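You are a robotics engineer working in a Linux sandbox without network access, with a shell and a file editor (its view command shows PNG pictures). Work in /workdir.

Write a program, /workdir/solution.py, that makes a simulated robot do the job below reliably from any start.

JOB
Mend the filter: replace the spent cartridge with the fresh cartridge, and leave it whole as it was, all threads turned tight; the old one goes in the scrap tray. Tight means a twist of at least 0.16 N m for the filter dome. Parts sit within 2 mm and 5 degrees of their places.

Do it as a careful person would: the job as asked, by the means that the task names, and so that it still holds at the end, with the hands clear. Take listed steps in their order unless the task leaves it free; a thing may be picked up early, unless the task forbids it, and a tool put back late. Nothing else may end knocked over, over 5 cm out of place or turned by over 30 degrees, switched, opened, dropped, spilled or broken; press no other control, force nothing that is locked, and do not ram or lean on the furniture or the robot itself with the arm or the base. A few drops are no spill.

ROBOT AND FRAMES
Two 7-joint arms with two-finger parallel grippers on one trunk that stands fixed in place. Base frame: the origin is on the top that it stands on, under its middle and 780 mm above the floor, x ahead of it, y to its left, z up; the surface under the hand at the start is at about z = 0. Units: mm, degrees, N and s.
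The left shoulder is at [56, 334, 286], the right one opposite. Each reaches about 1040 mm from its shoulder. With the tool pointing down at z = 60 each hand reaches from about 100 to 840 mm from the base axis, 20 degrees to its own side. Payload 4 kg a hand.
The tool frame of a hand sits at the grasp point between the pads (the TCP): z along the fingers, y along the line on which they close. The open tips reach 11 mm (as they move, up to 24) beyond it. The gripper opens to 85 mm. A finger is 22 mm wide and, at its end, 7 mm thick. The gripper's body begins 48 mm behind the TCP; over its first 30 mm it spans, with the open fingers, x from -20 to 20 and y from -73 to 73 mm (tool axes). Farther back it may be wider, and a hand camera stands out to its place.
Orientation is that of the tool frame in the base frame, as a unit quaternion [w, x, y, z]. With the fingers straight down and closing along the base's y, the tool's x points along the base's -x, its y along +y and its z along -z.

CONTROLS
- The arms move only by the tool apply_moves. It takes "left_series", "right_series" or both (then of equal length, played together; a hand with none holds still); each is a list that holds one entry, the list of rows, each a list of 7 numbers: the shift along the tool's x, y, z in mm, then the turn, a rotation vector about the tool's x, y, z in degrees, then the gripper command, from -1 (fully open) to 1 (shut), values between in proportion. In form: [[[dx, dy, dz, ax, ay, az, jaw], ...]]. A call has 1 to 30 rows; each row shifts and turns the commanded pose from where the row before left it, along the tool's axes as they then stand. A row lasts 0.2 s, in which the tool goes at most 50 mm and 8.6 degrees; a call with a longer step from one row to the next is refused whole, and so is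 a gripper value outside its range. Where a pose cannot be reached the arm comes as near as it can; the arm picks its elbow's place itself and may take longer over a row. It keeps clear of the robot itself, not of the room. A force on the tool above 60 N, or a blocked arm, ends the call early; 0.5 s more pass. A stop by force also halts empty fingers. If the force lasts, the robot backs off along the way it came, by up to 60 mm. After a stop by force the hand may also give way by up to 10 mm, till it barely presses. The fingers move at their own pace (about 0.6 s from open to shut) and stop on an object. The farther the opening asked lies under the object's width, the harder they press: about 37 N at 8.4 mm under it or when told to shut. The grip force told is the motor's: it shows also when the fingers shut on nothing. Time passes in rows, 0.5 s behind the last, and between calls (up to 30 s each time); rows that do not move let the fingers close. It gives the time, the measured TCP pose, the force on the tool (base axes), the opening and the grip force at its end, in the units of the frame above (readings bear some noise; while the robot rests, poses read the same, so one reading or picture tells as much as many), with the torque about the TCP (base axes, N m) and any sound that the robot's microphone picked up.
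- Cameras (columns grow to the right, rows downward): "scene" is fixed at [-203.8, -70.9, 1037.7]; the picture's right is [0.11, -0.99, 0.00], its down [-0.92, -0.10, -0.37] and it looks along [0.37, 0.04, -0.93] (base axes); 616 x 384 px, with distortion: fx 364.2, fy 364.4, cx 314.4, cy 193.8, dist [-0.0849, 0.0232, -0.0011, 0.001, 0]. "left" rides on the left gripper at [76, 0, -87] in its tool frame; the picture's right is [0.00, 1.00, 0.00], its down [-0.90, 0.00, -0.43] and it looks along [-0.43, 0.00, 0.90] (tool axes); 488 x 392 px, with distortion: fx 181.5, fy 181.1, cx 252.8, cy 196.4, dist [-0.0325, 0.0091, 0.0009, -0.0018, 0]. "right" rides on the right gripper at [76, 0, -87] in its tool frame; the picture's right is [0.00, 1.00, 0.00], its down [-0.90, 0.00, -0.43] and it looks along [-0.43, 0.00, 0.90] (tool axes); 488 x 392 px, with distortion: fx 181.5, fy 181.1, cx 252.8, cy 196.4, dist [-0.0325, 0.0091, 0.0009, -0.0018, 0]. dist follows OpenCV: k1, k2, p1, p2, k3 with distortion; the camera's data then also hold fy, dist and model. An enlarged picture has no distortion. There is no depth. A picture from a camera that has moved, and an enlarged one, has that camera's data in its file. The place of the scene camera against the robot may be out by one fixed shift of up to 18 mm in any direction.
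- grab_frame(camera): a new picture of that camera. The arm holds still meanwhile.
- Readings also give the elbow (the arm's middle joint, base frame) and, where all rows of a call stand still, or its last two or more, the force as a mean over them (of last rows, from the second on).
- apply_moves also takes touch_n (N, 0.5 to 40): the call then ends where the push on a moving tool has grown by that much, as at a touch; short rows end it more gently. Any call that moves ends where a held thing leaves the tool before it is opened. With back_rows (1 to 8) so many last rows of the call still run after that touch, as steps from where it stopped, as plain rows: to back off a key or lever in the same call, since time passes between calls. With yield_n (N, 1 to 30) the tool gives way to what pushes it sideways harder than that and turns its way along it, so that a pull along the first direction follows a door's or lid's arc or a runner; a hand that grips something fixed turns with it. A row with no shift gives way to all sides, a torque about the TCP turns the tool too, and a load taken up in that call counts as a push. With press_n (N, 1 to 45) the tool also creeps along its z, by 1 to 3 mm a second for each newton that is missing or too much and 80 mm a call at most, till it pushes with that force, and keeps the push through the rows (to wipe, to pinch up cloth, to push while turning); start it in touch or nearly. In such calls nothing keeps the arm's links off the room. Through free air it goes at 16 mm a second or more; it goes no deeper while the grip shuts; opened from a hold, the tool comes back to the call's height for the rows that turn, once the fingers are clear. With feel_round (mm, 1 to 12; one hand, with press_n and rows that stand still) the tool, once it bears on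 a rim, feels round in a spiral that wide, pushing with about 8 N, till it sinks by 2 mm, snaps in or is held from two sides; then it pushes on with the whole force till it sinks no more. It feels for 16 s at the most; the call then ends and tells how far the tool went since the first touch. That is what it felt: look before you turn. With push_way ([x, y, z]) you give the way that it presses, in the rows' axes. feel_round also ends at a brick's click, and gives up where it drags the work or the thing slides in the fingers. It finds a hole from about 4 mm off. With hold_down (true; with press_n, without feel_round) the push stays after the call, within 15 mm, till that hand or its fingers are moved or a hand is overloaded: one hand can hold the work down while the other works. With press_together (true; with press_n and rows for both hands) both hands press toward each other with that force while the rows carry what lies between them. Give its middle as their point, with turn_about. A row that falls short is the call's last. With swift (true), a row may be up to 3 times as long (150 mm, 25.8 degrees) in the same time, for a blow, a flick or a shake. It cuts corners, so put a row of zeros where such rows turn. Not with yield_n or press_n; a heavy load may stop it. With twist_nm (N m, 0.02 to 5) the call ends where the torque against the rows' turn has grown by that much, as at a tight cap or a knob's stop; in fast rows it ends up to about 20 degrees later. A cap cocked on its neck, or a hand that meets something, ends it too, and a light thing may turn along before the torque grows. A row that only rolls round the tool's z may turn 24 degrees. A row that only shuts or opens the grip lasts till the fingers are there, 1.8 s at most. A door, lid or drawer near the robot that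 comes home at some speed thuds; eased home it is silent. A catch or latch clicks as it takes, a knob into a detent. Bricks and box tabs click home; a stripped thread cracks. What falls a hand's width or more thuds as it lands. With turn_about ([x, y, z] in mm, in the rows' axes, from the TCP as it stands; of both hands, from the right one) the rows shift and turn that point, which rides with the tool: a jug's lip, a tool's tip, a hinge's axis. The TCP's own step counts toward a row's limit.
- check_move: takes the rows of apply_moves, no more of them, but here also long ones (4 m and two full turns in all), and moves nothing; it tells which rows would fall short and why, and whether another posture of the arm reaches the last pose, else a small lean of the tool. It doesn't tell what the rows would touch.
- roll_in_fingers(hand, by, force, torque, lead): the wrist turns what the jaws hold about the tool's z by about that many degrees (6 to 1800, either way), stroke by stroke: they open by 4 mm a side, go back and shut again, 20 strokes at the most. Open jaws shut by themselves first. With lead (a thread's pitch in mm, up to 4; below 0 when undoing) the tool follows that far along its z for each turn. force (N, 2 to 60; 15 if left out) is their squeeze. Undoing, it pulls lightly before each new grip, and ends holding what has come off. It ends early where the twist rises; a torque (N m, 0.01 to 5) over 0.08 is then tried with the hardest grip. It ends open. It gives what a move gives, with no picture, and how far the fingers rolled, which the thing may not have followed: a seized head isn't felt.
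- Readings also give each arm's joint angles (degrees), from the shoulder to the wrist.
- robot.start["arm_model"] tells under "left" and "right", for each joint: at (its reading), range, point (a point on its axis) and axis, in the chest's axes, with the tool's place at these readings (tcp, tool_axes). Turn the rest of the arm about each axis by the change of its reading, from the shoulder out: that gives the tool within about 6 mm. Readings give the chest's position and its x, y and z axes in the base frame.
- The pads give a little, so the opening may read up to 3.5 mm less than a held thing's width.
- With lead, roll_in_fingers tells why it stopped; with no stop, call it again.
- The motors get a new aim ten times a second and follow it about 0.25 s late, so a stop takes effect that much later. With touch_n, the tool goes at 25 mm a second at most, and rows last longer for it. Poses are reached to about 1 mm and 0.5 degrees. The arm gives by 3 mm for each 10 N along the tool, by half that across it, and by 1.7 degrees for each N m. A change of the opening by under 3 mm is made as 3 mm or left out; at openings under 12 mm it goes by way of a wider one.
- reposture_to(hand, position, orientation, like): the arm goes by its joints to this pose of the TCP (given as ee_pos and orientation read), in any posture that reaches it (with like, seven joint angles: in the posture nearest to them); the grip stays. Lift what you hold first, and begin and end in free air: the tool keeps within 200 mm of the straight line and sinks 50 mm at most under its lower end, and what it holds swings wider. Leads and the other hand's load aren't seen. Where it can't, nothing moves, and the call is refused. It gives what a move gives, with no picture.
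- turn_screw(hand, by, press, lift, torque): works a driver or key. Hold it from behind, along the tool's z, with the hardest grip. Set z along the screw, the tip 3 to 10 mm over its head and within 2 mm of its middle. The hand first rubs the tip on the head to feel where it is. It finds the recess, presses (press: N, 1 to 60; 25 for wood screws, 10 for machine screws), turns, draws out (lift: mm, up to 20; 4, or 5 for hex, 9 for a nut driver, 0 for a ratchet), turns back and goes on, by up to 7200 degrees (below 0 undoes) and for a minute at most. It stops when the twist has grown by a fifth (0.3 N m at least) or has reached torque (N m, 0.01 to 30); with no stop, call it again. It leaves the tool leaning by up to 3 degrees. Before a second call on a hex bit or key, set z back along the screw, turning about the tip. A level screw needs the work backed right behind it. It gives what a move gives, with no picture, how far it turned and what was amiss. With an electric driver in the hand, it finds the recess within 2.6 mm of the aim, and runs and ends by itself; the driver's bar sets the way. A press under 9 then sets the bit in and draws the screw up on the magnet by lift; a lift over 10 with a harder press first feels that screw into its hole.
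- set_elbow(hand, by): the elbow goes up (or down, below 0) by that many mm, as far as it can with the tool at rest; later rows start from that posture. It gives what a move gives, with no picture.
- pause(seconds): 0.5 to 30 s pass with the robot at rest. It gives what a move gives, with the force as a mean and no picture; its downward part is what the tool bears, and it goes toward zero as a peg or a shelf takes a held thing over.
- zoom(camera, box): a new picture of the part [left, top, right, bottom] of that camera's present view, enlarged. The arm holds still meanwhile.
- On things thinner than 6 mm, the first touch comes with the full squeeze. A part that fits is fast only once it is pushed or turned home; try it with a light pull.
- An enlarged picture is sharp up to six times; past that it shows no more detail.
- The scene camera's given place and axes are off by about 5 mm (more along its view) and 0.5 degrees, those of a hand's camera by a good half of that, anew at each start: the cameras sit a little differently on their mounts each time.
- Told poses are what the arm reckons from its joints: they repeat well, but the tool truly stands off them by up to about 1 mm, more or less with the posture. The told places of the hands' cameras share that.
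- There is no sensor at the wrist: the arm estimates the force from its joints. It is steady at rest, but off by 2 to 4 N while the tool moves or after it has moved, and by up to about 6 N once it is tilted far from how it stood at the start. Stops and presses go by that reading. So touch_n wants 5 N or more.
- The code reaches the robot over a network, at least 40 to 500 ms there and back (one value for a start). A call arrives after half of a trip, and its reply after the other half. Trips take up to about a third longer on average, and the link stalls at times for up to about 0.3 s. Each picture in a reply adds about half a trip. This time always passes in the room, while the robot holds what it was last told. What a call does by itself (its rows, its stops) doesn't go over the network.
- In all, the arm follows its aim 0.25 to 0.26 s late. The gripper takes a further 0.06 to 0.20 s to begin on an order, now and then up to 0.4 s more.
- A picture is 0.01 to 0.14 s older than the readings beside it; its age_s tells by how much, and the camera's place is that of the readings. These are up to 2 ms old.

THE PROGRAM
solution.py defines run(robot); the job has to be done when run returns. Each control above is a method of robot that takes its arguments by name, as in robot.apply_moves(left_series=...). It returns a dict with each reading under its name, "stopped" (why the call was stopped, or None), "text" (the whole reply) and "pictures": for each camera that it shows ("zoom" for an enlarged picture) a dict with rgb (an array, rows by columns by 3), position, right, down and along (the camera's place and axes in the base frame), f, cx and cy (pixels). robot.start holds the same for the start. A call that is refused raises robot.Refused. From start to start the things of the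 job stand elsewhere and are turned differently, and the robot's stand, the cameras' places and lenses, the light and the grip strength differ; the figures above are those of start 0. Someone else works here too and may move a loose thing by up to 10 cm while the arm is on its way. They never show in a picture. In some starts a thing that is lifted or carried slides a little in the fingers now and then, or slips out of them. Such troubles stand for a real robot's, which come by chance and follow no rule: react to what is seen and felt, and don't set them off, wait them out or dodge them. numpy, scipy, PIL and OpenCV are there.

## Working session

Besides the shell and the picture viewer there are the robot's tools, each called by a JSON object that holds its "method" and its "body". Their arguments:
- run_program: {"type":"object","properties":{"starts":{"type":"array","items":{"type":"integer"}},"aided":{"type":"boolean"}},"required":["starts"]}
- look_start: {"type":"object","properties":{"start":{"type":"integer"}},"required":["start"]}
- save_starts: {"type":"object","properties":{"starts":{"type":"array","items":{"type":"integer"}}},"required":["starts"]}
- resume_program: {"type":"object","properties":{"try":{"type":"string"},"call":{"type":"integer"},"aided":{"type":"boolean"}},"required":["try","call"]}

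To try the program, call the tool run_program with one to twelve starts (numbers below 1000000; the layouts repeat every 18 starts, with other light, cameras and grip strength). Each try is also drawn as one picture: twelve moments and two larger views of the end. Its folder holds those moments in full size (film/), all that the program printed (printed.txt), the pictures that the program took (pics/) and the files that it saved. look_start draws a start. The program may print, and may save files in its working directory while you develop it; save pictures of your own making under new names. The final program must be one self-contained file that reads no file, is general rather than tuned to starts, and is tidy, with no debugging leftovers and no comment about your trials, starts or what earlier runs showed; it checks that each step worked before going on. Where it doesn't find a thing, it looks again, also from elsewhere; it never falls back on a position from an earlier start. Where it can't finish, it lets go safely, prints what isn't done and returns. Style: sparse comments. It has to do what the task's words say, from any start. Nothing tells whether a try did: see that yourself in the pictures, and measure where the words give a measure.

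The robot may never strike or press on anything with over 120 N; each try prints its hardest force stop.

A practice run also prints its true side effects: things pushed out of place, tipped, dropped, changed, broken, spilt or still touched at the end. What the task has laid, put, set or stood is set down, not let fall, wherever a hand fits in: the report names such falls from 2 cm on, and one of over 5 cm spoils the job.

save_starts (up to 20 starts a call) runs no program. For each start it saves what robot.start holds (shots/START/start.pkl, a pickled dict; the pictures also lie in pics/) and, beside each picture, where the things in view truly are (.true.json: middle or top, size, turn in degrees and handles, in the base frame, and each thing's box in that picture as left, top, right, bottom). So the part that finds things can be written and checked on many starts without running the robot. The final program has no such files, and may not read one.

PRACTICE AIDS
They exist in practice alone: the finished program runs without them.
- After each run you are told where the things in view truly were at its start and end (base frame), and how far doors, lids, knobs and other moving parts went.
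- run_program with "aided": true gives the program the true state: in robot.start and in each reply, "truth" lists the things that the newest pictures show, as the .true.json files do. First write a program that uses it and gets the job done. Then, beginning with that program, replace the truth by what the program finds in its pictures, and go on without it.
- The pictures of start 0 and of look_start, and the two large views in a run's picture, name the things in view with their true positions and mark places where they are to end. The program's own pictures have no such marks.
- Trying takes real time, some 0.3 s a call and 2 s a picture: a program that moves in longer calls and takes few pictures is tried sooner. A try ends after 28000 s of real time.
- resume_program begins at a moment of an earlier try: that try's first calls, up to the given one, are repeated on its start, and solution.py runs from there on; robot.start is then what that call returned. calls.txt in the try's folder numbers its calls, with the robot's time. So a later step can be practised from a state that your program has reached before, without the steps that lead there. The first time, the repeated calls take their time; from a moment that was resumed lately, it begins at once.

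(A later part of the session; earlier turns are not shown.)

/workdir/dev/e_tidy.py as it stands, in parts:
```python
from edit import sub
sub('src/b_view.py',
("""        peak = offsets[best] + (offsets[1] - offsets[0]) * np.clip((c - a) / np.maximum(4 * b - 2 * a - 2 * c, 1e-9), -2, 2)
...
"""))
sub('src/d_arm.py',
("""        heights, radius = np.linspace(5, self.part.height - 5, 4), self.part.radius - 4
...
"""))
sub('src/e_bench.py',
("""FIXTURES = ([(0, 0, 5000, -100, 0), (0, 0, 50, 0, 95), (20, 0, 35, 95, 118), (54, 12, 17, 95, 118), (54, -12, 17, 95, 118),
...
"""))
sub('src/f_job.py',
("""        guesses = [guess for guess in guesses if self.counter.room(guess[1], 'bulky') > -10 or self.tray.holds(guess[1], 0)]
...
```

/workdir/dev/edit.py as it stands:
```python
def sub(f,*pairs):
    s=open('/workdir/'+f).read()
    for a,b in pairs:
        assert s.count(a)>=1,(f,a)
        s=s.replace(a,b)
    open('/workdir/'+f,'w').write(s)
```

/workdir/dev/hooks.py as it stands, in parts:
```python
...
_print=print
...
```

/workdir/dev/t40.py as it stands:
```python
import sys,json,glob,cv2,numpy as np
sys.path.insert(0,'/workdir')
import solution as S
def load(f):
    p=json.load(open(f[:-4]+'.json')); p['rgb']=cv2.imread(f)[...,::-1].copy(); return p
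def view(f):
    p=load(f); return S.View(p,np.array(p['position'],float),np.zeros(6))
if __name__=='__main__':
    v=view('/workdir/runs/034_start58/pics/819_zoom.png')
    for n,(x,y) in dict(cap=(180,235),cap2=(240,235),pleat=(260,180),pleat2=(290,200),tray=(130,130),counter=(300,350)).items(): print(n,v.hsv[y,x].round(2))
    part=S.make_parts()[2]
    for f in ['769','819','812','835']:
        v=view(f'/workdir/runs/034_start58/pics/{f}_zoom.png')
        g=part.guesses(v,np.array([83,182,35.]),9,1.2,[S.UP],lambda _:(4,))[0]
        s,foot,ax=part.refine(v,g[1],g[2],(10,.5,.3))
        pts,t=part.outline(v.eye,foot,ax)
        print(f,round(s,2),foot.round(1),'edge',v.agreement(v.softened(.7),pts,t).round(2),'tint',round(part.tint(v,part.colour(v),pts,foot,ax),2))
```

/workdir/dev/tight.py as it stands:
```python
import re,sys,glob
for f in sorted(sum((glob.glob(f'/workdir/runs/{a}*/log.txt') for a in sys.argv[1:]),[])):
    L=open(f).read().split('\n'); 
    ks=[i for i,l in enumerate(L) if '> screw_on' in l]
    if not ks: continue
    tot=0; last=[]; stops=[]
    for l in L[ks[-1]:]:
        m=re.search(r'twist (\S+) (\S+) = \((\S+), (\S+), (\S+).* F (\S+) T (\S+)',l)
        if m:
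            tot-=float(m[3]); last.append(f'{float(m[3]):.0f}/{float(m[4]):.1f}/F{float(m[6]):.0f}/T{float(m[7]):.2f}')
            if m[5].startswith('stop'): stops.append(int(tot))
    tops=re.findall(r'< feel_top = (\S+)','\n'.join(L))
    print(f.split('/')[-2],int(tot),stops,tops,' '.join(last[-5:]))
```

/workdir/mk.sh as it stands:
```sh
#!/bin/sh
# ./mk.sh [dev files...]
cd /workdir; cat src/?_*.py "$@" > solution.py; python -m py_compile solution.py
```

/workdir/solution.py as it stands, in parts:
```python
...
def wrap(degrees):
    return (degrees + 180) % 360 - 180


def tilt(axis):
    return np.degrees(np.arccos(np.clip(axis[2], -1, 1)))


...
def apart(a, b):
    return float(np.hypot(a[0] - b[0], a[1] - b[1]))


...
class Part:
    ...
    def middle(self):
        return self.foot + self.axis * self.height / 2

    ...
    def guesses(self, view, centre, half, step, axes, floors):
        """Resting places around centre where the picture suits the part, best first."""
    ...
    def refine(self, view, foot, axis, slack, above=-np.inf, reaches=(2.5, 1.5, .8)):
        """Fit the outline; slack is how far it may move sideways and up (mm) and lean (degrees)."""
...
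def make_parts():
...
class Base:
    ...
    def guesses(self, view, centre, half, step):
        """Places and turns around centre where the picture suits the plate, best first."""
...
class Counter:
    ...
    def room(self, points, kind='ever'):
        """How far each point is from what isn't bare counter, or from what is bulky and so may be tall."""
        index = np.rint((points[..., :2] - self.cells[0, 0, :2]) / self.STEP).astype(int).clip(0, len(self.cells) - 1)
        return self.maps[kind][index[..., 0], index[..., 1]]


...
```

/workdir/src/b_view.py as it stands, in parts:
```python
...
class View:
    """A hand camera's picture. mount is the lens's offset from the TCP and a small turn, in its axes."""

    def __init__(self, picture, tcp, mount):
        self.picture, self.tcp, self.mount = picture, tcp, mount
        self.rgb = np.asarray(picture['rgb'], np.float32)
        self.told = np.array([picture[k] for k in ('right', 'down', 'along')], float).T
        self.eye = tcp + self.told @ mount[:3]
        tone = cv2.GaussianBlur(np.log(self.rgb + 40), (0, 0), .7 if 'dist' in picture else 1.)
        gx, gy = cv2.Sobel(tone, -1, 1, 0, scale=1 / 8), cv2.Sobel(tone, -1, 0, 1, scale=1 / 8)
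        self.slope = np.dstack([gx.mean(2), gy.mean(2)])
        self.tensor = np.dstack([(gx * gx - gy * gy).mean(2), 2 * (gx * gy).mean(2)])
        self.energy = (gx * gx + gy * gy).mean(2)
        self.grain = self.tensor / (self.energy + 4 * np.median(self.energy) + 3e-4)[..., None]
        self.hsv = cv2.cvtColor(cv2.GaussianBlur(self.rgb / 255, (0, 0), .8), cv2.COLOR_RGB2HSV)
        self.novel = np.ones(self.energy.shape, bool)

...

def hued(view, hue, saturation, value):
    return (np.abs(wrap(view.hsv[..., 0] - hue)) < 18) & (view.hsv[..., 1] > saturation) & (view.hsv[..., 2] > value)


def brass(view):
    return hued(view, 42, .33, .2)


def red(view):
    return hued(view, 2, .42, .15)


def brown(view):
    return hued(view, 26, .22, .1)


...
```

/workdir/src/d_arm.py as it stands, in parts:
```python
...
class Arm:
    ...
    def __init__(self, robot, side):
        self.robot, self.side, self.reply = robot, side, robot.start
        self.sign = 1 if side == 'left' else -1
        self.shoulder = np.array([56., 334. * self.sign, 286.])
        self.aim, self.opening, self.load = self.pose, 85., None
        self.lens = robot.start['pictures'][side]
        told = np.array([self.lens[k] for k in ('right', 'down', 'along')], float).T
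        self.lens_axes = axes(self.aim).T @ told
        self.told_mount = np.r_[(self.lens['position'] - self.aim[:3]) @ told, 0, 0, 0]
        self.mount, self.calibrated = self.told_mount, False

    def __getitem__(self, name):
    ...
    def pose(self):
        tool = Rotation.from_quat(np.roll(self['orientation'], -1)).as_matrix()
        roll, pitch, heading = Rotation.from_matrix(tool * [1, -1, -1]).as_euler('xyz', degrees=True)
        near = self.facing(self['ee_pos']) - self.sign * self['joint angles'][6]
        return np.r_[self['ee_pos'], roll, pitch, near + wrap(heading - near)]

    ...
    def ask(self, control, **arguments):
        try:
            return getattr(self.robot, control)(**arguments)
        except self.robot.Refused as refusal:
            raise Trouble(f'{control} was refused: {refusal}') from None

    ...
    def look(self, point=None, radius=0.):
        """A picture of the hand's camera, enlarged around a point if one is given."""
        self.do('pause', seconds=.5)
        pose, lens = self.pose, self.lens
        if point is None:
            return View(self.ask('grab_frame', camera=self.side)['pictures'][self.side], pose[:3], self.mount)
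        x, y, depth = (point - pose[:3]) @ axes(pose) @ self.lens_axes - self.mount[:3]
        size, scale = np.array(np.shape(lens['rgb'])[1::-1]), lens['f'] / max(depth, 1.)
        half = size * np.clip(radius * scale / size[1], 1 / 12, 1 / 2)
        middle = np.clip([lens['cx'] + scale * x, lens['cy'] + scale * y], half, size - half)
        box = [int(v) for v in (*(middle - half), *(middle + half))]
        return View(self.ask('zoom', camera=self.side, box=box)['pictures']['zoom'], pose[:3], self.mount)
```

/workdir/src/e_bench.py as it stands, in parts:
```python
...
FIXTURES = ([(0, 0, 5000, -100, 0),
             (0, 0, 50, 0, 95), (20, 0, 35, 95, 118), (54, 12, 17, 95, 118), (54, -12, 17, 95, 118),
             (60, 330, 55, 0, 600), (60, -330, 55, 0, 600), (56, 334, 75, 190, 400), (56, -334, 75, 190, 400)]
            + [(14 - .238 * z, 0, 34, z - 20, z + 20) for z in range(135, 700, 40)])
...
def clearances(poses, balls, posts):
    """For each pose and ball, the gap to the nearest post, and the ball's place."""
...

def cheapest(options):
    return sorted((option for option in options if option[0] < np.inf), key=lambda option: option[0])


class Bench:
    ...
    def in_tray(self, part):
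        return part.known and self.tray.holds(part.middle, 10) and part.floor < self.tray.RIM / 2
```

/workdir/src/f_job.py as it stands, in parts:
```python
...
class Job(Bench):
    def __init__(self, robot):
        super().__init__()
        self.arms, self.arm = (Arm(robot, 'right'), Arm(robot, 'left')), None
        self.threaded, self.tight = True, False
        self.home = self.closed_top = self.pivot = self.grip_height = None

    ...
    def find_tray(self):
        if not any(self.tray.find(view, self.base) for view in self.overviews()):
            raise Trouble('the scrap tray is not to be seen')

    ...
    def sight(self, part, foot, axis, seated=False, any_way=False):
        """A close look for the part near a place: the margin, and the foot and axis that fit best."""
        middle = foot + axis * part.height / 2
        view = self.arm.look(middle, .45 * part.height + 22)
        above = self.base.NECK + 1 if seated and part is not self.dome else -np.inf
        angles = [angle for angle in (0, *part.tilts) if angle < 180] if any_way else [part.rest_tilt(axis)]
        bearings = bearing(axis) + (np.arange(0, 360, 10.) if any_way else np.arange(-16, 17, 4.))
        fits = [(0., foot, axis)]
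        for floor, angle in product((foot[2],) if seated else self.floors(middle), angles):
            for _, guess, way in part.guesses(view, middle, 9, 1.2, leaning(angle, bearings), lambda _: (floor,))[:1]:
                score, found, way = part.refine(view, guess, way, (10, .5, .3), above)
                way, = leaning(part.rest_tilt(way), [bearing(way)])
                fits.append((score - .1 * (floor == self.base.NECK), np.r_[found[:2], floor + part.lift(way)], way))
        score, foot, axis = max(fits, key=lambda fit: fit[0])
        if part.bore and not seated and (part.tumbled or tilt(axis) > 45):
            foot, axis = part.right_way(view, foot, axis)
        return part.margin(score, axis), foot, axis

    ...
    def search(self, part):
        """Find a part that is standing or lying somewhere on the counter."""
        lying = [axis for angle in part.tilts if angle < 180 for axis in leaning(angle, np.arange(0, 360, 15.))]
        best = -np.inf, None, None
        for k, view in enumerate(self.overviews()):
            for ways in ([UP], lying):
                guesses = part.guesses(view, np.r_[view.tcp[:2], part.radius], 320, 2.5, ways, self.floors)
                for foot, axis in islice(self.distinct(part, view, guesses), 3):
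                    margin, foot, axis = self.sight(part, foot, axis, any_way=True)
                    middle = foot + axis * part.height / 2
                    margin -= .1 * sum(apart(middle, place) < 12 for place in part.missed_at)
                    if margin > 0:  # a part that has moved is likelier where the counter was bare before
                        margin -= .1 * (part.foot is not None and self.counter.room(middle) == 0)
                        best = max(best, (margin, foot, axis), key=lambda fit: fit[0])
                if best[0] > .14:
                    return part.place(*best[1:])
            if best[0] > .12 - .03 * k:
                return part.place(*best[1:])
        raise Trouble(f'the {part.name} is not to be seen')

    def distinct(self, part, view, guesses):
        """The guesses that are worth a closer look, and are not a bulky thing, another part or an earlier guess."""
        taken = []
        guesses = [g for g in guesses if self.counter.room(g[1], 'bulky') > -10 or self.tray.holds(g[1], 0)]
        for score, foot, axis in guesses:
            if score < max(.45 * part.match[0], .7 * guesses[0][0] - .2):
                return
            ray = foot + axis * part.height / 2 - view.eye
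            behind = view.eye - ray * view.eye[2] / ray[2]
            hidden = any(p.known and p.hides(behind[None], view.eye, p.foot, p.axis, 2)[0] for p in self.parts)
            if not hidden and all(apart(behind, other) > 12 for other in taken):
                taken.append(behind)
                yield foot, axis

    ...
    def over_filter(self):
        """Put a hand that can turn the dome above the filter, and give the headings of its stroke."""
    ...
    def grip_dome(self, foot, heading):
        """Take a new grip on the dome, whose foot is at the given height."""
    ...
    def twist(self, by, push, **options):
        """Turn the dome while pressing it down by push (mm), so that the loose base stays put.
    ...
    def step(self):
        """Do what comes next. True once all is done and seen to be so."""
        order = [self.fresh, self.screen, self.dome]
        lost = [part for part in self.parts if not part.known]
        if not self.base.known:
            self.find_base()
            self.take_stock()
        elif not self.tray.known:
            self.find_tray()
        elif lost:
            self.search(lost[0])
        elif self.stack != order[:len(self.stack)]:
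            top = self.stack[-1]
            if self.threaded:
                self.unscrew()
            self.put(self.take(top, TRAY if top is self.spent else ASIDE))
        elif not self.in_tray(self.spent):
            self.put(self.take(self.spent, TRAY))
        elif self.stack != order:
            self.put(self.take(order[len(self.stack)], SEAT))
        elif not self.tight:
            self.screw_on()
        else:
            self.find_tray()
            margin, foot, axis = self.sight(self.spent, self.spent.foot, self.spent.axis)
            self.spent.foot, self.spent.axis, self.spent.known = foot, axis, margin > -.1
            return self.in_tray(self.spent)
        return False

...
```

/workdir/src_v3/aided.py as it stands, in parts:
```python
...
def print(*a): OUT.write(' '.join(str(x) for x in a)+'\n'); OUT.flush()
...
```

View /workdir/m1.png

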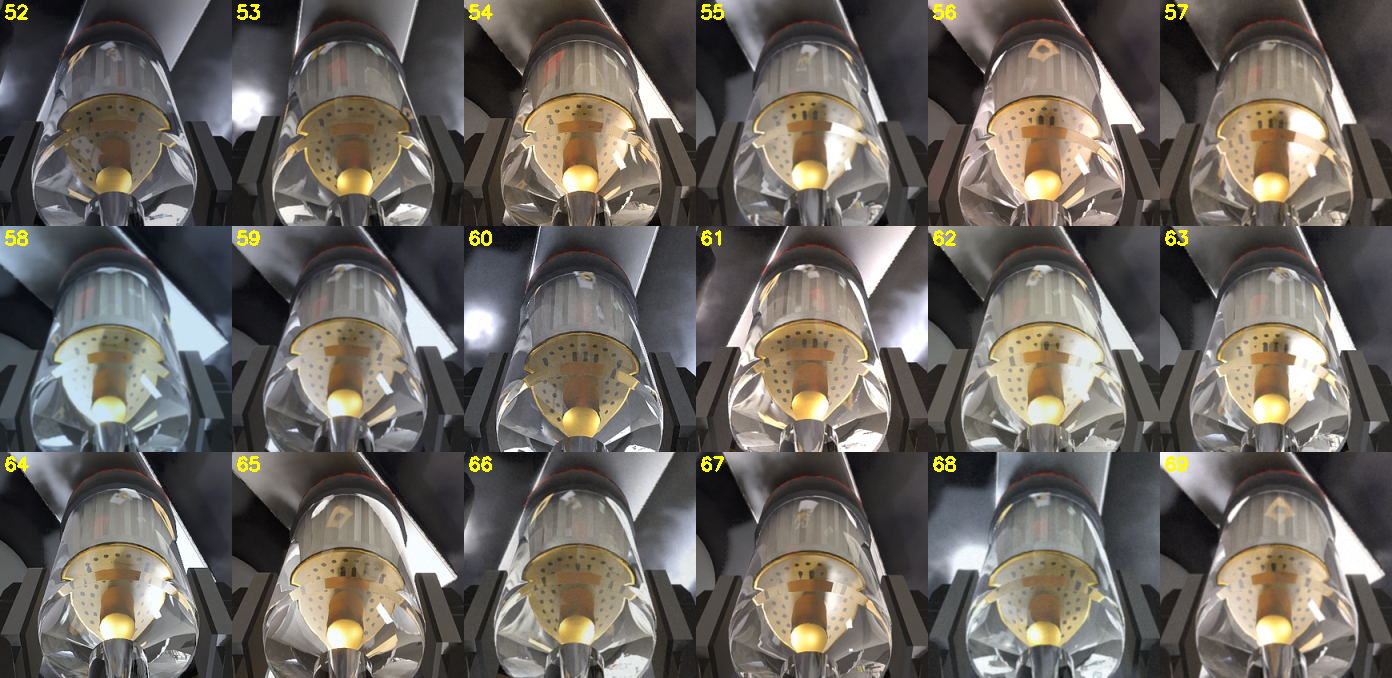

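```bash
cd /workdir && rm -rf src_v3 && cp -r src src_v3 && cp solution.py dev/solution_18of18.py && cd dev && cat > e_wb.py <<'E'
from edit import sub
sub('src/b_view.py',
('''    def __init__(self, picture, tcp, mount):
        self.picture, self.tcp, self.mount = picture, tcp, mount
        self.rgb = np.asarray(picture['rgb'], np.float32)
''','''    def __init__(self, picture, tcp, mount, balance=1.):
        self.picture, self.tcp, self.mount = picture, tcp, mount
        self.rgb = (np.asarray(picture['rgb']) * balance).astype(np.float32)
'''),
('''def hued(view, hue, saturation, value):
    return (np.abs(wrap(view.hsv[..., 0] - hue)) < 18) & (view.hsv[..., 1] > saturation) & (view.hsv[..., 2] > value)
''','''def white_balance(picture):
    """Gains that take the colour cast out of a hand camera, judged by the grey gripper at the foot of its view."""
    rows, columns, _ = np.shape(picture['rgb'])
    grey = np.asarray(picture['rgb'])[int(.89 * rows):, int(.44 * columns):int(.6 * columns)].mean((0, 1)) + 1
    return np.clip(grey.mean() / grey, .75, 1.33) ** .8


def hued(view, low, high, saturation, value):
    hue = wrap(view.hsv[..., 0])
    return (hue > low) & (hue < high) & (view.hsv[..., 1] > saturation) & (view.hsv[..., 2] > value)
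'''),
("hued(view, 42, .33, .2)","hued(view, 24, 60, .33, .2)"),
("hued(view, 2, .42, .15)","hued(view, -16, 20, .42, .15)"),
("hued(view, 26, .22, .1)","hued(view, 8, 48, .2, .1)"))
sub('src/d_arm.py',
("""        self.mount, self.calibrated = self.told_mount, False
""","""        self.mount, self.calibrated, self.balance = self.told_mount, False, white_balance(self.lens)
"""),
("""            return View(self.ask('grab_frame', camera=self.side)['pictures'][self.side], pose[:3], self.mount)
""","""            picture = self.ask('grab_frame', camera=self.side)['pictures'][self.side]
            return View(picture, pose[:3], self.mount, self.balance)
"""),
("['pictures']['zoom'], pose[:3], self.mount)","['pictures']['zoom'], pose[:3], self.mount, self.balance)"))
sub('src/e_bench.py',
('''def cheapest(options):''','''def behind_trunk(point, eye):
    sightline = np.c_[np.linspace(point, eye, 30), np.zeros((30, 3))]
    return clearances(sightline, np.zeros((1, 4)), np.array(FIXTURES[1:], float))[0].min() < -8


def cheapest(options):'''))
sub('src/f_job.py',
("""                    if margin > 0:  # a part that has moved is likelier where the counter was bare before
                        margin -= .1 * (part.foot is not None and self.counter.room(middle) == 0)
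""","""                    if margin > 0:  # at first it is likelier to stand, and later to be where the counter was bare
                        margin -= .1 * (tilt(axis) > 45 if part.foot is None else self.counter.room(middle) == 0)
"""),
('''"""The guesses that are worth a closer look, and are not a bulky thing, another part or an earlier guess."""''',
 '''"""The guesses worth a closer look: not a bulky thing, the robot, another part or an earlier guess."""'''),
("""            ray = foot + axis * part.height / 2 - view.eye
            behind = view.eye - ray * view.eye[2] / ray[2]
""","""            middle = foot + axis * part.height / 2
            behind = view.eye + (middle - view.eye) * view.eye[2] / (view.eye[2] - middle[2])
"""),
("""            if not hidden and all(apart(behind, other) > 12 for other in taken):
""","""            if not hidden and not behind_trunk(middle, view.eye) and all(apart(behind, other) > 12 for other in taken):
"""),
("""        self.threaded, self.tight = True, False
""","""        self.threaded, self.tight, self.checked = True, False, False
"""),
("""        else:
            self.find_tray()
            margin, foot, axis = self.sight(self.spent, self.spent.foot, self.spent.axis)
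            self.spent.foot, self.spent.axis, self.spent.known = foot, axis, margin > -.1
            return self.in_tray(self.spent)
        return False
""","""        elif not self.checked:
            self.find_tray()
            margin, foot, axis = self.sight(self.spent, self.spent.foot, self.spent.axis)
            self.spent.foot, self.spent.axis, self.spent.known, self.checked = foot, axis, margin > -.1, True
        else:
            return True
        return False
"""))
E
python e_wb.py && cd .. && ./mk.sh && python dev/lint.py; cat > dev/t45.py <<'E'
from t40 import *
part=S.make_parts()[2]
bal=S.white_balance(load('/workdir/runs/034_start58/pics/000_left.png')); print(bal)
for f in ['769','819','812','835']:
    p=load(f'/workdir/runs/034_start58/pics/{f}_zoom.png'); v=S.View(p,np.array(p['position'],float),np.zeros(6),bal)
    g=part.guesses(v,np.array([83,182,35.]),9,1.2,[S.UP],lambda _:(4,))[0]
    s,foot,ax=part.refine(v,g[1],g[2],(10,.5,.3)); print(f,round(s,2))
eye=np.array([206,0,387.])
for pt in [(29,334,16),(44,-76,31),(30,-85,31),(0,-254,31),(28,-241,31),(-4,-247,31),(0,70,31),(60,-265,31),(-10,-330,31),(60,60,31),(87,260,20)]: print(pt,S.behind_trunk(np.array(pt,float),eye))
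b=np.array([S.white_balance(load(f)) for f in glob.glob('/workdir/runs/03*/pics/000_[lr]*.png')]); print(b.min(0),b.max(0),b.mean(0))
E
cd dev && python t45.py
```

```text
unused def run
[1.13328565 0.99621672 0.90046226]
769 0.78
819 0.78
812 0.81
835 0.56
(29, 334, 16) True
(44, -76, 31) False
(30, -85, 31) False
(0, -254, 31) False
(28, -241, 31) False
(-4, -247, 31) False
(0, 70, 31) False
(60, -265, 31) False
(-10, -330, 31) False
(60, 60, 31) False
(87, 260, 20) False
[0.90776381 0.99006276 0.90046226] [1.13328565 1.0278229  1.10616966] [1.00101131 1.00606103 0.99710552]
```

```bash
cd /workdir/dev && python - <<'E'
from edit import sub
sub('src/b_view.py',("(np.asarray(picture['rgb']) * balance).astype(np.float32)","np.minimum(np.asarray(picture['rgb']) * balance, 255).astype(np.float32)"))
E
cat > undo.py <<'E'
def epilogue(job):
    low,high=job.over_filter(); arm=job.arm; job.pivot=job.base.centre
    job.grip_dome(job.base.SEAL,low+20)
    job.twist(.1,5); t0=float(arm['wrist_torque'][2]); out=[]
    for k in range(22):
        went,fol,_=job.twist(3 if k<12 else 10,5); out.append(f"{arm.aim[5]-low-20:.0f}:{t0-float(arm['wrist_torque'][2]):.2f}/{fol:.1f}")
    _print('UNDO deg:torque/base',' '.join(out))
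E
cd .. && ./mk.sh dev/hooks.py dev/undo.py
```

```text
(no output)
```

{"method": "run_program", "body": {"starts": [58,64], "aided": true}}

```text
start 58: the program ran to its end; ended at 1018 s after 890 calls; force stops 0; side effects: filter dome is still touched; picture: runs/035_start58/film.png
truly, at the start (base frame, mm): fresh cartridge middle [167.0, -206.0, 31.0], turned 134.0 degrees; filter dome middle [117.0, -5.0, 79.0], turned -90.0 degrees; cleaner plug middle [648.0, -350.0, 150.0], turned -90.0 degrees; filter leaflet middle [357.0, -245.0, 115.0], turned -90.0 degrees; measuring jug middle [560.0, 220.0, 73.0], turned 78.0 degrees; cleaner lid middle [498.0, -500.0, 124.0], turned to -0.0 degrees (shut 0.0, open 95.0); rinsing bowl middle [320.0, 220.0, 40.0], turned -90.0 degrees; cleaner cord middle [616.0, -377.0, 36.0]; funnel middle [555.0, 10.0, 63.0], turned -65.0 degrees; kitchen scale middle [335.0, 15.0, 9.0], turned -86.0 degrees; ultrasonic cleaner middle [490.0, -500.0, 61.0], turned -90.0 degrees; cleaner power button middle [402.0, -525.0, 59.0], slid to -0.0 (shut 0.0, open 2.0); kitchen scale tare button middle [253.0, -46.0, 19.0], slid to -0.0 (shut 0.0, open 2.0); wide tarry glass bowl middle [300.0, -490.0, 27.0], turned -90.0 degrees; tarry glass downstem middle [238.0, -404.0, 8.0], turned -97.0 degrees; sooty glass bowl middle [270.0, -550.0, 27.0], turned -90.0 degrees
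truly, at the end (base frame, mm): filter dome middle [116.0, -6.0, 80.0], turned -143.0 degrees; spent cartridge middle [83.0, 182.0, 35.0], turned -62.0 degrees; filter base middle [117.0, 5.0, 19.0], turned -91.0 degrees; kitchen scale tare button middle [253.0, -46.0, 19.0], slid to -0.0 (shut 0.0, open 2.0); cartridge stand middle [97.0, -175.0, 9.0], turned -90.0 degrees; scrap tray middle [87.0, 200.0, 14.0], turned -90.0 degrees; kitchen scale middle [335.0, 15.0, 9.0], turned -86.0 degrees; rinsing bowl middle [320.0, 220.0, 40.0], turned -90.0 degrees; filter leaflet middle [357.0, -245.0, 115.0], turned -90.0 degrees; measuring jug middle [560.0, 220.0, 73.0], turned 78.0 degrees; tarry glass downstem middle [238.0, -404.0, 8.0], turned -97.0 degrees; funnel middle [555.0, 10.0, 63.0], turned -65.0 degrees; top desk drawer unit drawer middle [250.0, -190.0, -276.0], slid to 0.0 (shut 0.0, open 405.0)
truly, parts that move: cleaner lid turns from 0 (shut) to 95 (open) degrees: -0 at the start, -0 to -0 on the way, -0 at the end; cleaner power button slides from 0 (shut) to 2 (open) mm: -0 at the start, -0 to -0 on the way, -0 at the end; kitchen scale tare button slides from 0 (shut) to 2 (open) mm: -0 at the start, -0 to -0 on the way, -0 at the end; top desk drawer unit drawer slides from 0 (shut) to 405 (open) mm: 0 at the start, 0 to 0 on the way, 0 at the end; glass cleaner bottle trigger turns from 0 (shut) to 20 (open) degrees: -0 at the start, -0 to -0 on the way, -0 at the end
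310 Setback: the brass screen slipped out of the fingers
922 Done: the fresh cartridge is in, the dome is tight, and the spent cartridge is in the tray.
UNDO deg:torque/base 3:0.24/0.0 6:0.18/0.0 9:0.11/0.0 12:-0.02/0.0 15:-0.06/-0.0 18:0.04/0.1 21:-0.02/-0.0 24:0.01/-0.1 27:0.00/0.1 30:0.01/-0.0 33:-0.09/0.0 36:0.00/-0.0 46:0.00/0.1 56:-0.08/-0.1 66:0.11/0.0 76:-0.04/0.0 86:-0.06/-0.0 96:-0.03/0.1 106:-0.09/0.0 116:-0.13/0.1 126:-0.15/0.0 136:-0.05/-0.2

start 64: the program ran to its end; ended at 1262 s after 882 calls; force stops 0; side effects: filter dome is still touched; picture: runs/035_start64/film.png
truly, at the start (base frame, mm): fresh cartridge middle [5.0, -205.0, 31.0], turned 99.0 degrees; filter dome middle [117.0, -5.0, 79.0], turned -90.0 degrees; filter scrap top [87.0, 200.0, 4.0], turned -90.0 degrees; filter leaflet middle [357.0, -245.0, 115.0], turned -90.0 degrees; measuring jug middle [560.0, 220.0, 73.0], turned 78.0 degrees; rinsing bowl middle [320.0, 220.0, 40.0], turned -90.0 degrees; cleaner plug middle [648.0, -350.0, 150.0], turned -90.0 degrees; funnel middle [555.0, 10.0, 63.0], turned -65.0 degrees; kitchen scale middle [335.0, 15.0, 9.0], turned -86.0 degrees; kitchen scale tare button middle [253.0, -46.0, 19.0], slid to -0.0 (shut 0.0, open 2.0); cleaner lid middle [498.0, -500.0, 124.0], turned to -0.0 degrees (shut 0.0, open 95.0); cleaner cord middle [616.0, -377.0, 36.0]; tarry glass downstem middle [238.0, -404.0, 8.0], turned -97.0 degrees; ultrasonic cleaner middle [490.0, -500.0, 61.0], turned -90.0 degrees
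truly, at the end (base frame, mm): filter dome middle [118.0, -5.0, 80.0], turned -137.0 degrees; spent cartridge middle [87.0, 185.0, 35.0], turned -22.0 degrees; filter scrap top [87.0, 200.0, 4.0], turned -90.0 degrees; filter base middle [118.0, 6.0, 19.0], turned -92.0 degrees; kitchen scale tare button middle [253.0, -46.0, 19.0], slid to -0.0 (shut 0.0, open 2.0); cartridge stand middle [97.0, -175.0, 9.0], turned -90.0 degrees; scrap tray middle [87.0, 200.0, 14.0], turned -90.0 degrees; kitchen scale middle [335.0, 15.0, 9.0], turned -86.0 degrees; cleaner lid middle [498.0, -500.0, 124.0], turned to -0.0 degrees (shut 0.0, open 95.0); rinsing bowl middle [320.0, 220.0, 40.0], turned -90.0 degrees; cleaner plug middle [648.0, -350.0, 150.0], turned -90.0 degrees; bottle cap middle [470.0, -700.0, 143.0], turned -90.0 degrees; filter leaflet middle [357.0, -245.0, 115.0], turned -90.0 degrees; ultrasonic cleaner middle [490.0, -500.0, 61.0], turned -90.0 degrees; wide tarry glass bowl middle [300.0, -490.0, 27.0], turned -90.0 degrees; monitor plug middle [648.0, -720.0, 150.0], turned -90.0 degrees
truly, parts that move: kitchen scale tare button slides from 0 (shut) to 2 (open) mm: -0 at the start, -0 to -0 on the way, -0 at the end; cleaner lid turns from 0 (shut) to 95 (open) degrees: -0 at the start, -0 to -0 on the way, -0 at the end
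1136 Done: the fresh cartridge is in, the dome is tight, and the spent cartridge is in the tray.
UNDO deg:torque/base 3:0.16/0.2 6:0.26/-0.1 9:0.22/-0.1 12:0.00/0.1 15:0.10/0.1 18:0.09/-0.1 21:0.04/0.3 24:-0.06/0.1 27:0.01/-0.0 30:-0.02/-0.0 33:-0.10/-0.0 36:0.04/-0.0 46:-0.01/-0.0 56:0.02/0.0 66:0.01/-0.0 76:-0.08/0.0 86:-0.01/-0.0 96:-0.08/-0.1 106:-0.02/-0.0 116:0.04/0.0 126:-0.10/-0.0 136:0.04/0.1
```

```bash
cd /workdir && for r in 035_start58 035_start64; do echo $r; grep -n "twist" runs/$r/log.txt | head -4 | cut -c1-140; echo ...; awk '/> screw_on/{f=1} /PRINT Done/{f=0} f' runs/$r/log.txt | grep -E "twist|realign" | tail -14 | cut -c1-170; echo undo; awk '/PRINT Done/{f=1} f' runs/$r/log.txt | grep twist | head -8 | cut -c1-140; done; python dev/tight.py 029 030 032 035
```

```text
035_start58
27:   92   - twist 10.00 4.00 = (10.00, 0.17, None) z 102.8 h -61 F 10.3 T -0.13
29:   97   - twist 30.00 4.00 = (30.00, -0.10, None) z 103.0 h -31 F 9.9 T 0.1
31:  105   - twist 90.00 4.00 = (90.00, 0.12, None) z 103.8 h 60 F 7.3 T -0.03
33:  109   - twist 50.00 1.50 = (50.00, -0.02, None) z 104.2 h 110 F 1.9 T 0.05
...
  846   - twist -20.75 4 = (-6.48, 0.04, stopped in row 3 (right hand): the torque grew by the amount) z 103.3 h -46 F 0.7 T 0.12
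  850   - twist -3.50 4.50 = (-3.50, 0.00, None) z 103.2 h -49 F 12.0 T 0.45
  853   - twist -3.50 4.50 = (-3.50, -0.05, None) z 103.2 h -52 F 13.4 T 0.49
  856   - twist -3.50 4.50 = (-3.50, 0.11, None) z 103.1 h -55 F 10.0 T 0.35
  874   - twist -3.50 4.50 = (-3.50, -0.65, None) z 103.1 h 117 F 10.1 T 0.25
  878   - twist -3.50 4.50 = (-3.50, -0.13, None) z 102.9 h 114 F 10.6 T 0.32
  881   - twist -3.50 4.50 = (-3.50, 0.03, None) z 101.9 h 110 F 8.5 T 0.22
  884   - twist -30 4 = (-0.11, 1.26, stopped in row 3 (right hand): the torque grew by the amount) z 101.5 h 109 F -0.2 T -0.14
  888   - twist -3.50 4.50 = (-3.50, 0.02, None) z 101.2 h 106 F 4.8 T 0.1
  891   - twist -3.50 4.50 = (-3.50, -0.05, None) z 100.9 h 103 F 4.8 T 0.14
  894   - twist -3.50 4.50 = (-3.50, -0.10, None) z 100.4 h 99 F 3.0 T 0.12
  898   - twist -3.50 4.50 = (-3.50, -1.50, None) z 100.3 h 96 F 4.1 T 0.4
  898   > realign
  902     - twist 1.19 -2.50 = (1.19, 0.40, None) z 104.2 h 96 F -9.5 T 0.22
undo
  940 - twist 0.10 5 = (0.10, 0.00, None) z 103.1 h -40 F 14.9 T -0.01
  944 - twist 3 5 = (3.00, 0.01, None) z 103.1 h -38 F 14.8 T -0.25
  947 - twist 3 5 = (3.00, 0.01, None) z 102.9 h -35 F 14.4 T -0.19
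  950 - twist 3 5 = (3.00, 0.02, None) z 102.9 h -32 F 11.8 T -0.12
  954 - twist 3 5 = (3.00, 0.01, None) z 102.9 h -29 F 12.2 T 0.01
  957 - twist 3 5 = (3.00, -0.02, None) z 102.9 h -26 F 13.3 T 0.05
  960 - twist 3 5 = (3.00, 0.06, None) z 103.0 h -23 F 13.0 T -0.05
  963 - twist 3 5 = (3.00, -0.04, None) z 103.0 h -20 F 14.1 T 0.01
035_start64
32:  136   - twist 10.00 4.00 = (10.00, 0.16, None) z 103.3 h -61 F 10.5 T -0.2
34:  142   - twist 30.00 4.00 = (30.00, -0.16, None) z 103.6 h -31 F 9.5 T -0.1
36:  151   - twist 90.00 4.00 = (90.00, 0.07, None) z 104.5 h 59 F 11.4 T 0.03
38:  157   - twist 50.00 1.50 = (50.00, -0.05, None) z 105.0 h 109 F 6.9 T -0.09
...
 1046   - twist -3.50 4.50 = (-3.50, -0.03, None) z 103.4 h -48 F 10.7 T -0.12
 1053   - twist -30 4 = (-24.35, -0.30, stopped in row 8 (left hand): the torque grew by the amount ) z 103.5 h -73 F -1.5 T -0.13
 1057   - twist -3.50 4.50 = (-3.50, -0.00, None) z 103.4 h -77 F 12.0 T -0.12
 1062   - twist -3.50 4.50 = (-3.50, 0.16, None) z 103.3 h -80 F 11.2 T -0.05
 1066   - twist -3.50 4.50 = (-3.50, 0.01, None) z 103.3 h -84 F 11.9 T -0.02
 1070   - twist -3.50 4.50 = (-3.50, 0.22, None) z 103.3 h -87 F 9.7 T -0.08
 1075   - twist -3.50 4.50 = (-3.50, -0.02, None) z 103.2 h -90 F 8.7 T 0.07
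 1079   - twist -3.50 4.50 = (-3.50, -0.05, None) z 103.2 h -94 F 8.8 T 0.11
 1084   - twist -15.64 4 = (-2.64, 0.10, stopped in row 3 (left hand): the torque grew by the amount ) z 103.2 h -97 F -1.2 T -0.29
 1089   - twist -3.50 4.50 = (-3.50, -0.10, None) z 103.2 h -99 F 12.0 T 0.15
 1093   - twist -3.50 4.50 = (-3.50, 0.05, None) z 103.2 h -103 F 13.1 T 0.2
 1098   - twist -3.50 4.50 = (-3.50, -0.11, None) z 103.1 h -106 F 10.8 T 0.22
 1114   - twist -3.50 4.50 = (-3.50, -2.01, None) z 103.3 h 68 F 11.9 T 0.34
 1114   > realign
undo
 1160 - twist 0.10 5 = (0.10, -0.12, None) z 103.2 h -90 F 13.6 T -0.2
 1164 - twist 3 5 = (3.00, 0.22, None) z 103.3 h -87 F 13.7 T -0.36
 1168 - twist 3 5 = (3.00, -0.15, None) z 103.3 h -84 F 13.1 T -0.46
 1173 - twist 3 5 = (3.00, -0.13, None) z 103.3 h -81 F 12.8 T -0.42
 1177 - twist 3 5 = (3.00, 0.05, None) z 103.3 h -78 F 14.9 T -0.2
 1182 - twist 3 5 = (3.00, 0.09, None) z 103.4 h -75 F 13.6 T -0.3
 1186 - twist 3 5 = (3.00, -0.09, None) z 103.4 h -72 F 12.9 T -0.29
 1190 - twist 3 5 = (3.00, 0.27, None) z 103.4 h -69 F 12.8 T -0.24
029_start13 727 [250, 430, 524, 706] ['162.50', '161.50'] -4/-0.1/F11/T0.53 -4/0.0/F10/T0.43 -4/-0.1/F13/T0.45 -4/-0.3/F11/T0.66 -4/-2.2/F9/T0.56
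029_start38 729 [259, 698, 719] ['162.20', '161.90'] -4/-0.2/F11/T0.15 0/1.7/F0/T-0.31 -4/-0.0/F10/T0.16 -4/-0.3/F8/T0.22 -4/-3.0/F8/T0.33
029_start44 730 [58, 277, 324, 720] ['162.10', '162.30'] -30/0.3/F10/T0.24 -0/1.1/F1/T-0.16 -4/0.1/F13/T0.29 -4/-0.2/F13/T0.36 -4/-3.1/F12/T0.28
029_start46 734 [15, 137, 176, 242, 381, 438, 581, 609, 645, 713] ['161.60', '162.00'] -4/-0.0/F10/T0.38 -4/0.0/F10/T0.44 -4/-0.1/F11/T0.20 -4/-0.8/F8/T0.52 -4/-2.9/F6/T0.53
029_start47 742 [195, 467, 489, 528, 613, 697, 718, 742] ['162.10', '162.20'] -4/-0.1/F5/T0.23 -3/-1.5/F-0/T-0.12 -4/-1.1/F4/T0.51 -4/-3.0/F5/T0.52 7/6.4/F-12/T0.18
030_start45 731 [706, 727] ['161.90', '162.00'] -4/-0.5/F12/T0.33 -4/-0.5/F10/T0.35 -4/0.0/F10/T0.12 0/1.4/F-0/T-0.22 -4/-1.5/F7/T0.46
030_start51 723 [131, 518, 710] ['162.20', '161.90'] -4/-0.5/F14/T0.47 -4/-0.1/F14/T0.40 -4/-0.4/F13/T0.46 -4/-3.4/F13/T0.53 4/2.7/F-6/T-0.10
032_start40 719 [28, 228, 597, 709] ['162.30', '161.50'] -4/-0.1/F14/T0.37 -4/0.0/F14/T0.48 -4/-0.3/F15/T0.44 -4/-3.4/F15/T0.58 4/3.0/F-10/T0.10
032_start45 732 [400, 706, 726] ['162.00', '162.00'] 1/0.6/F-1/T-0.06 -4/-0.0/F9/T0.30 -4/-0.5/F9/T0.35 -4/-2.7/F10/T0.49 5/3.7/F-12/T-0.06
032_start47 726 [46, 225, 256, 322, 371, 606, 632, 702, 723] ['162.00', '162.10'] -4/-0.1/F8/T0.35 -4/-0.2/F12/T0.42 -4/-0.1/F11/T0.44 0/0.3/F0/T-0.07 -4/-1.4/F8/T0.49
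035_start58 603 [229, 401, 618, 705, 726] ['162.30', '162.50'] 10/0.1/F14/T0.02 10/0.0/F14/T0.08 10/0.1/F11/T0.12 10/0.0/F9/T0.14 10/-0.2/F11/T0.04
035_start64 584 [370, 504, 604, 638, 683, 706] ['162.30', '162.20'] 10/-0.1/F12/T-0.12 10/-0.0/F14/T-0.18 10/0.0/F14/T-0.24 10/-0.0/F15/T-0.10 10/0.1/F16/T-0.24
```

```bash
cd /workdir && ./mk.sh && python dev/lint.py; grep -c "" solution.py; grep -n "open(\|pickle\|truth\|epilogue" solution.py
```

```text
unused def run
1458
```

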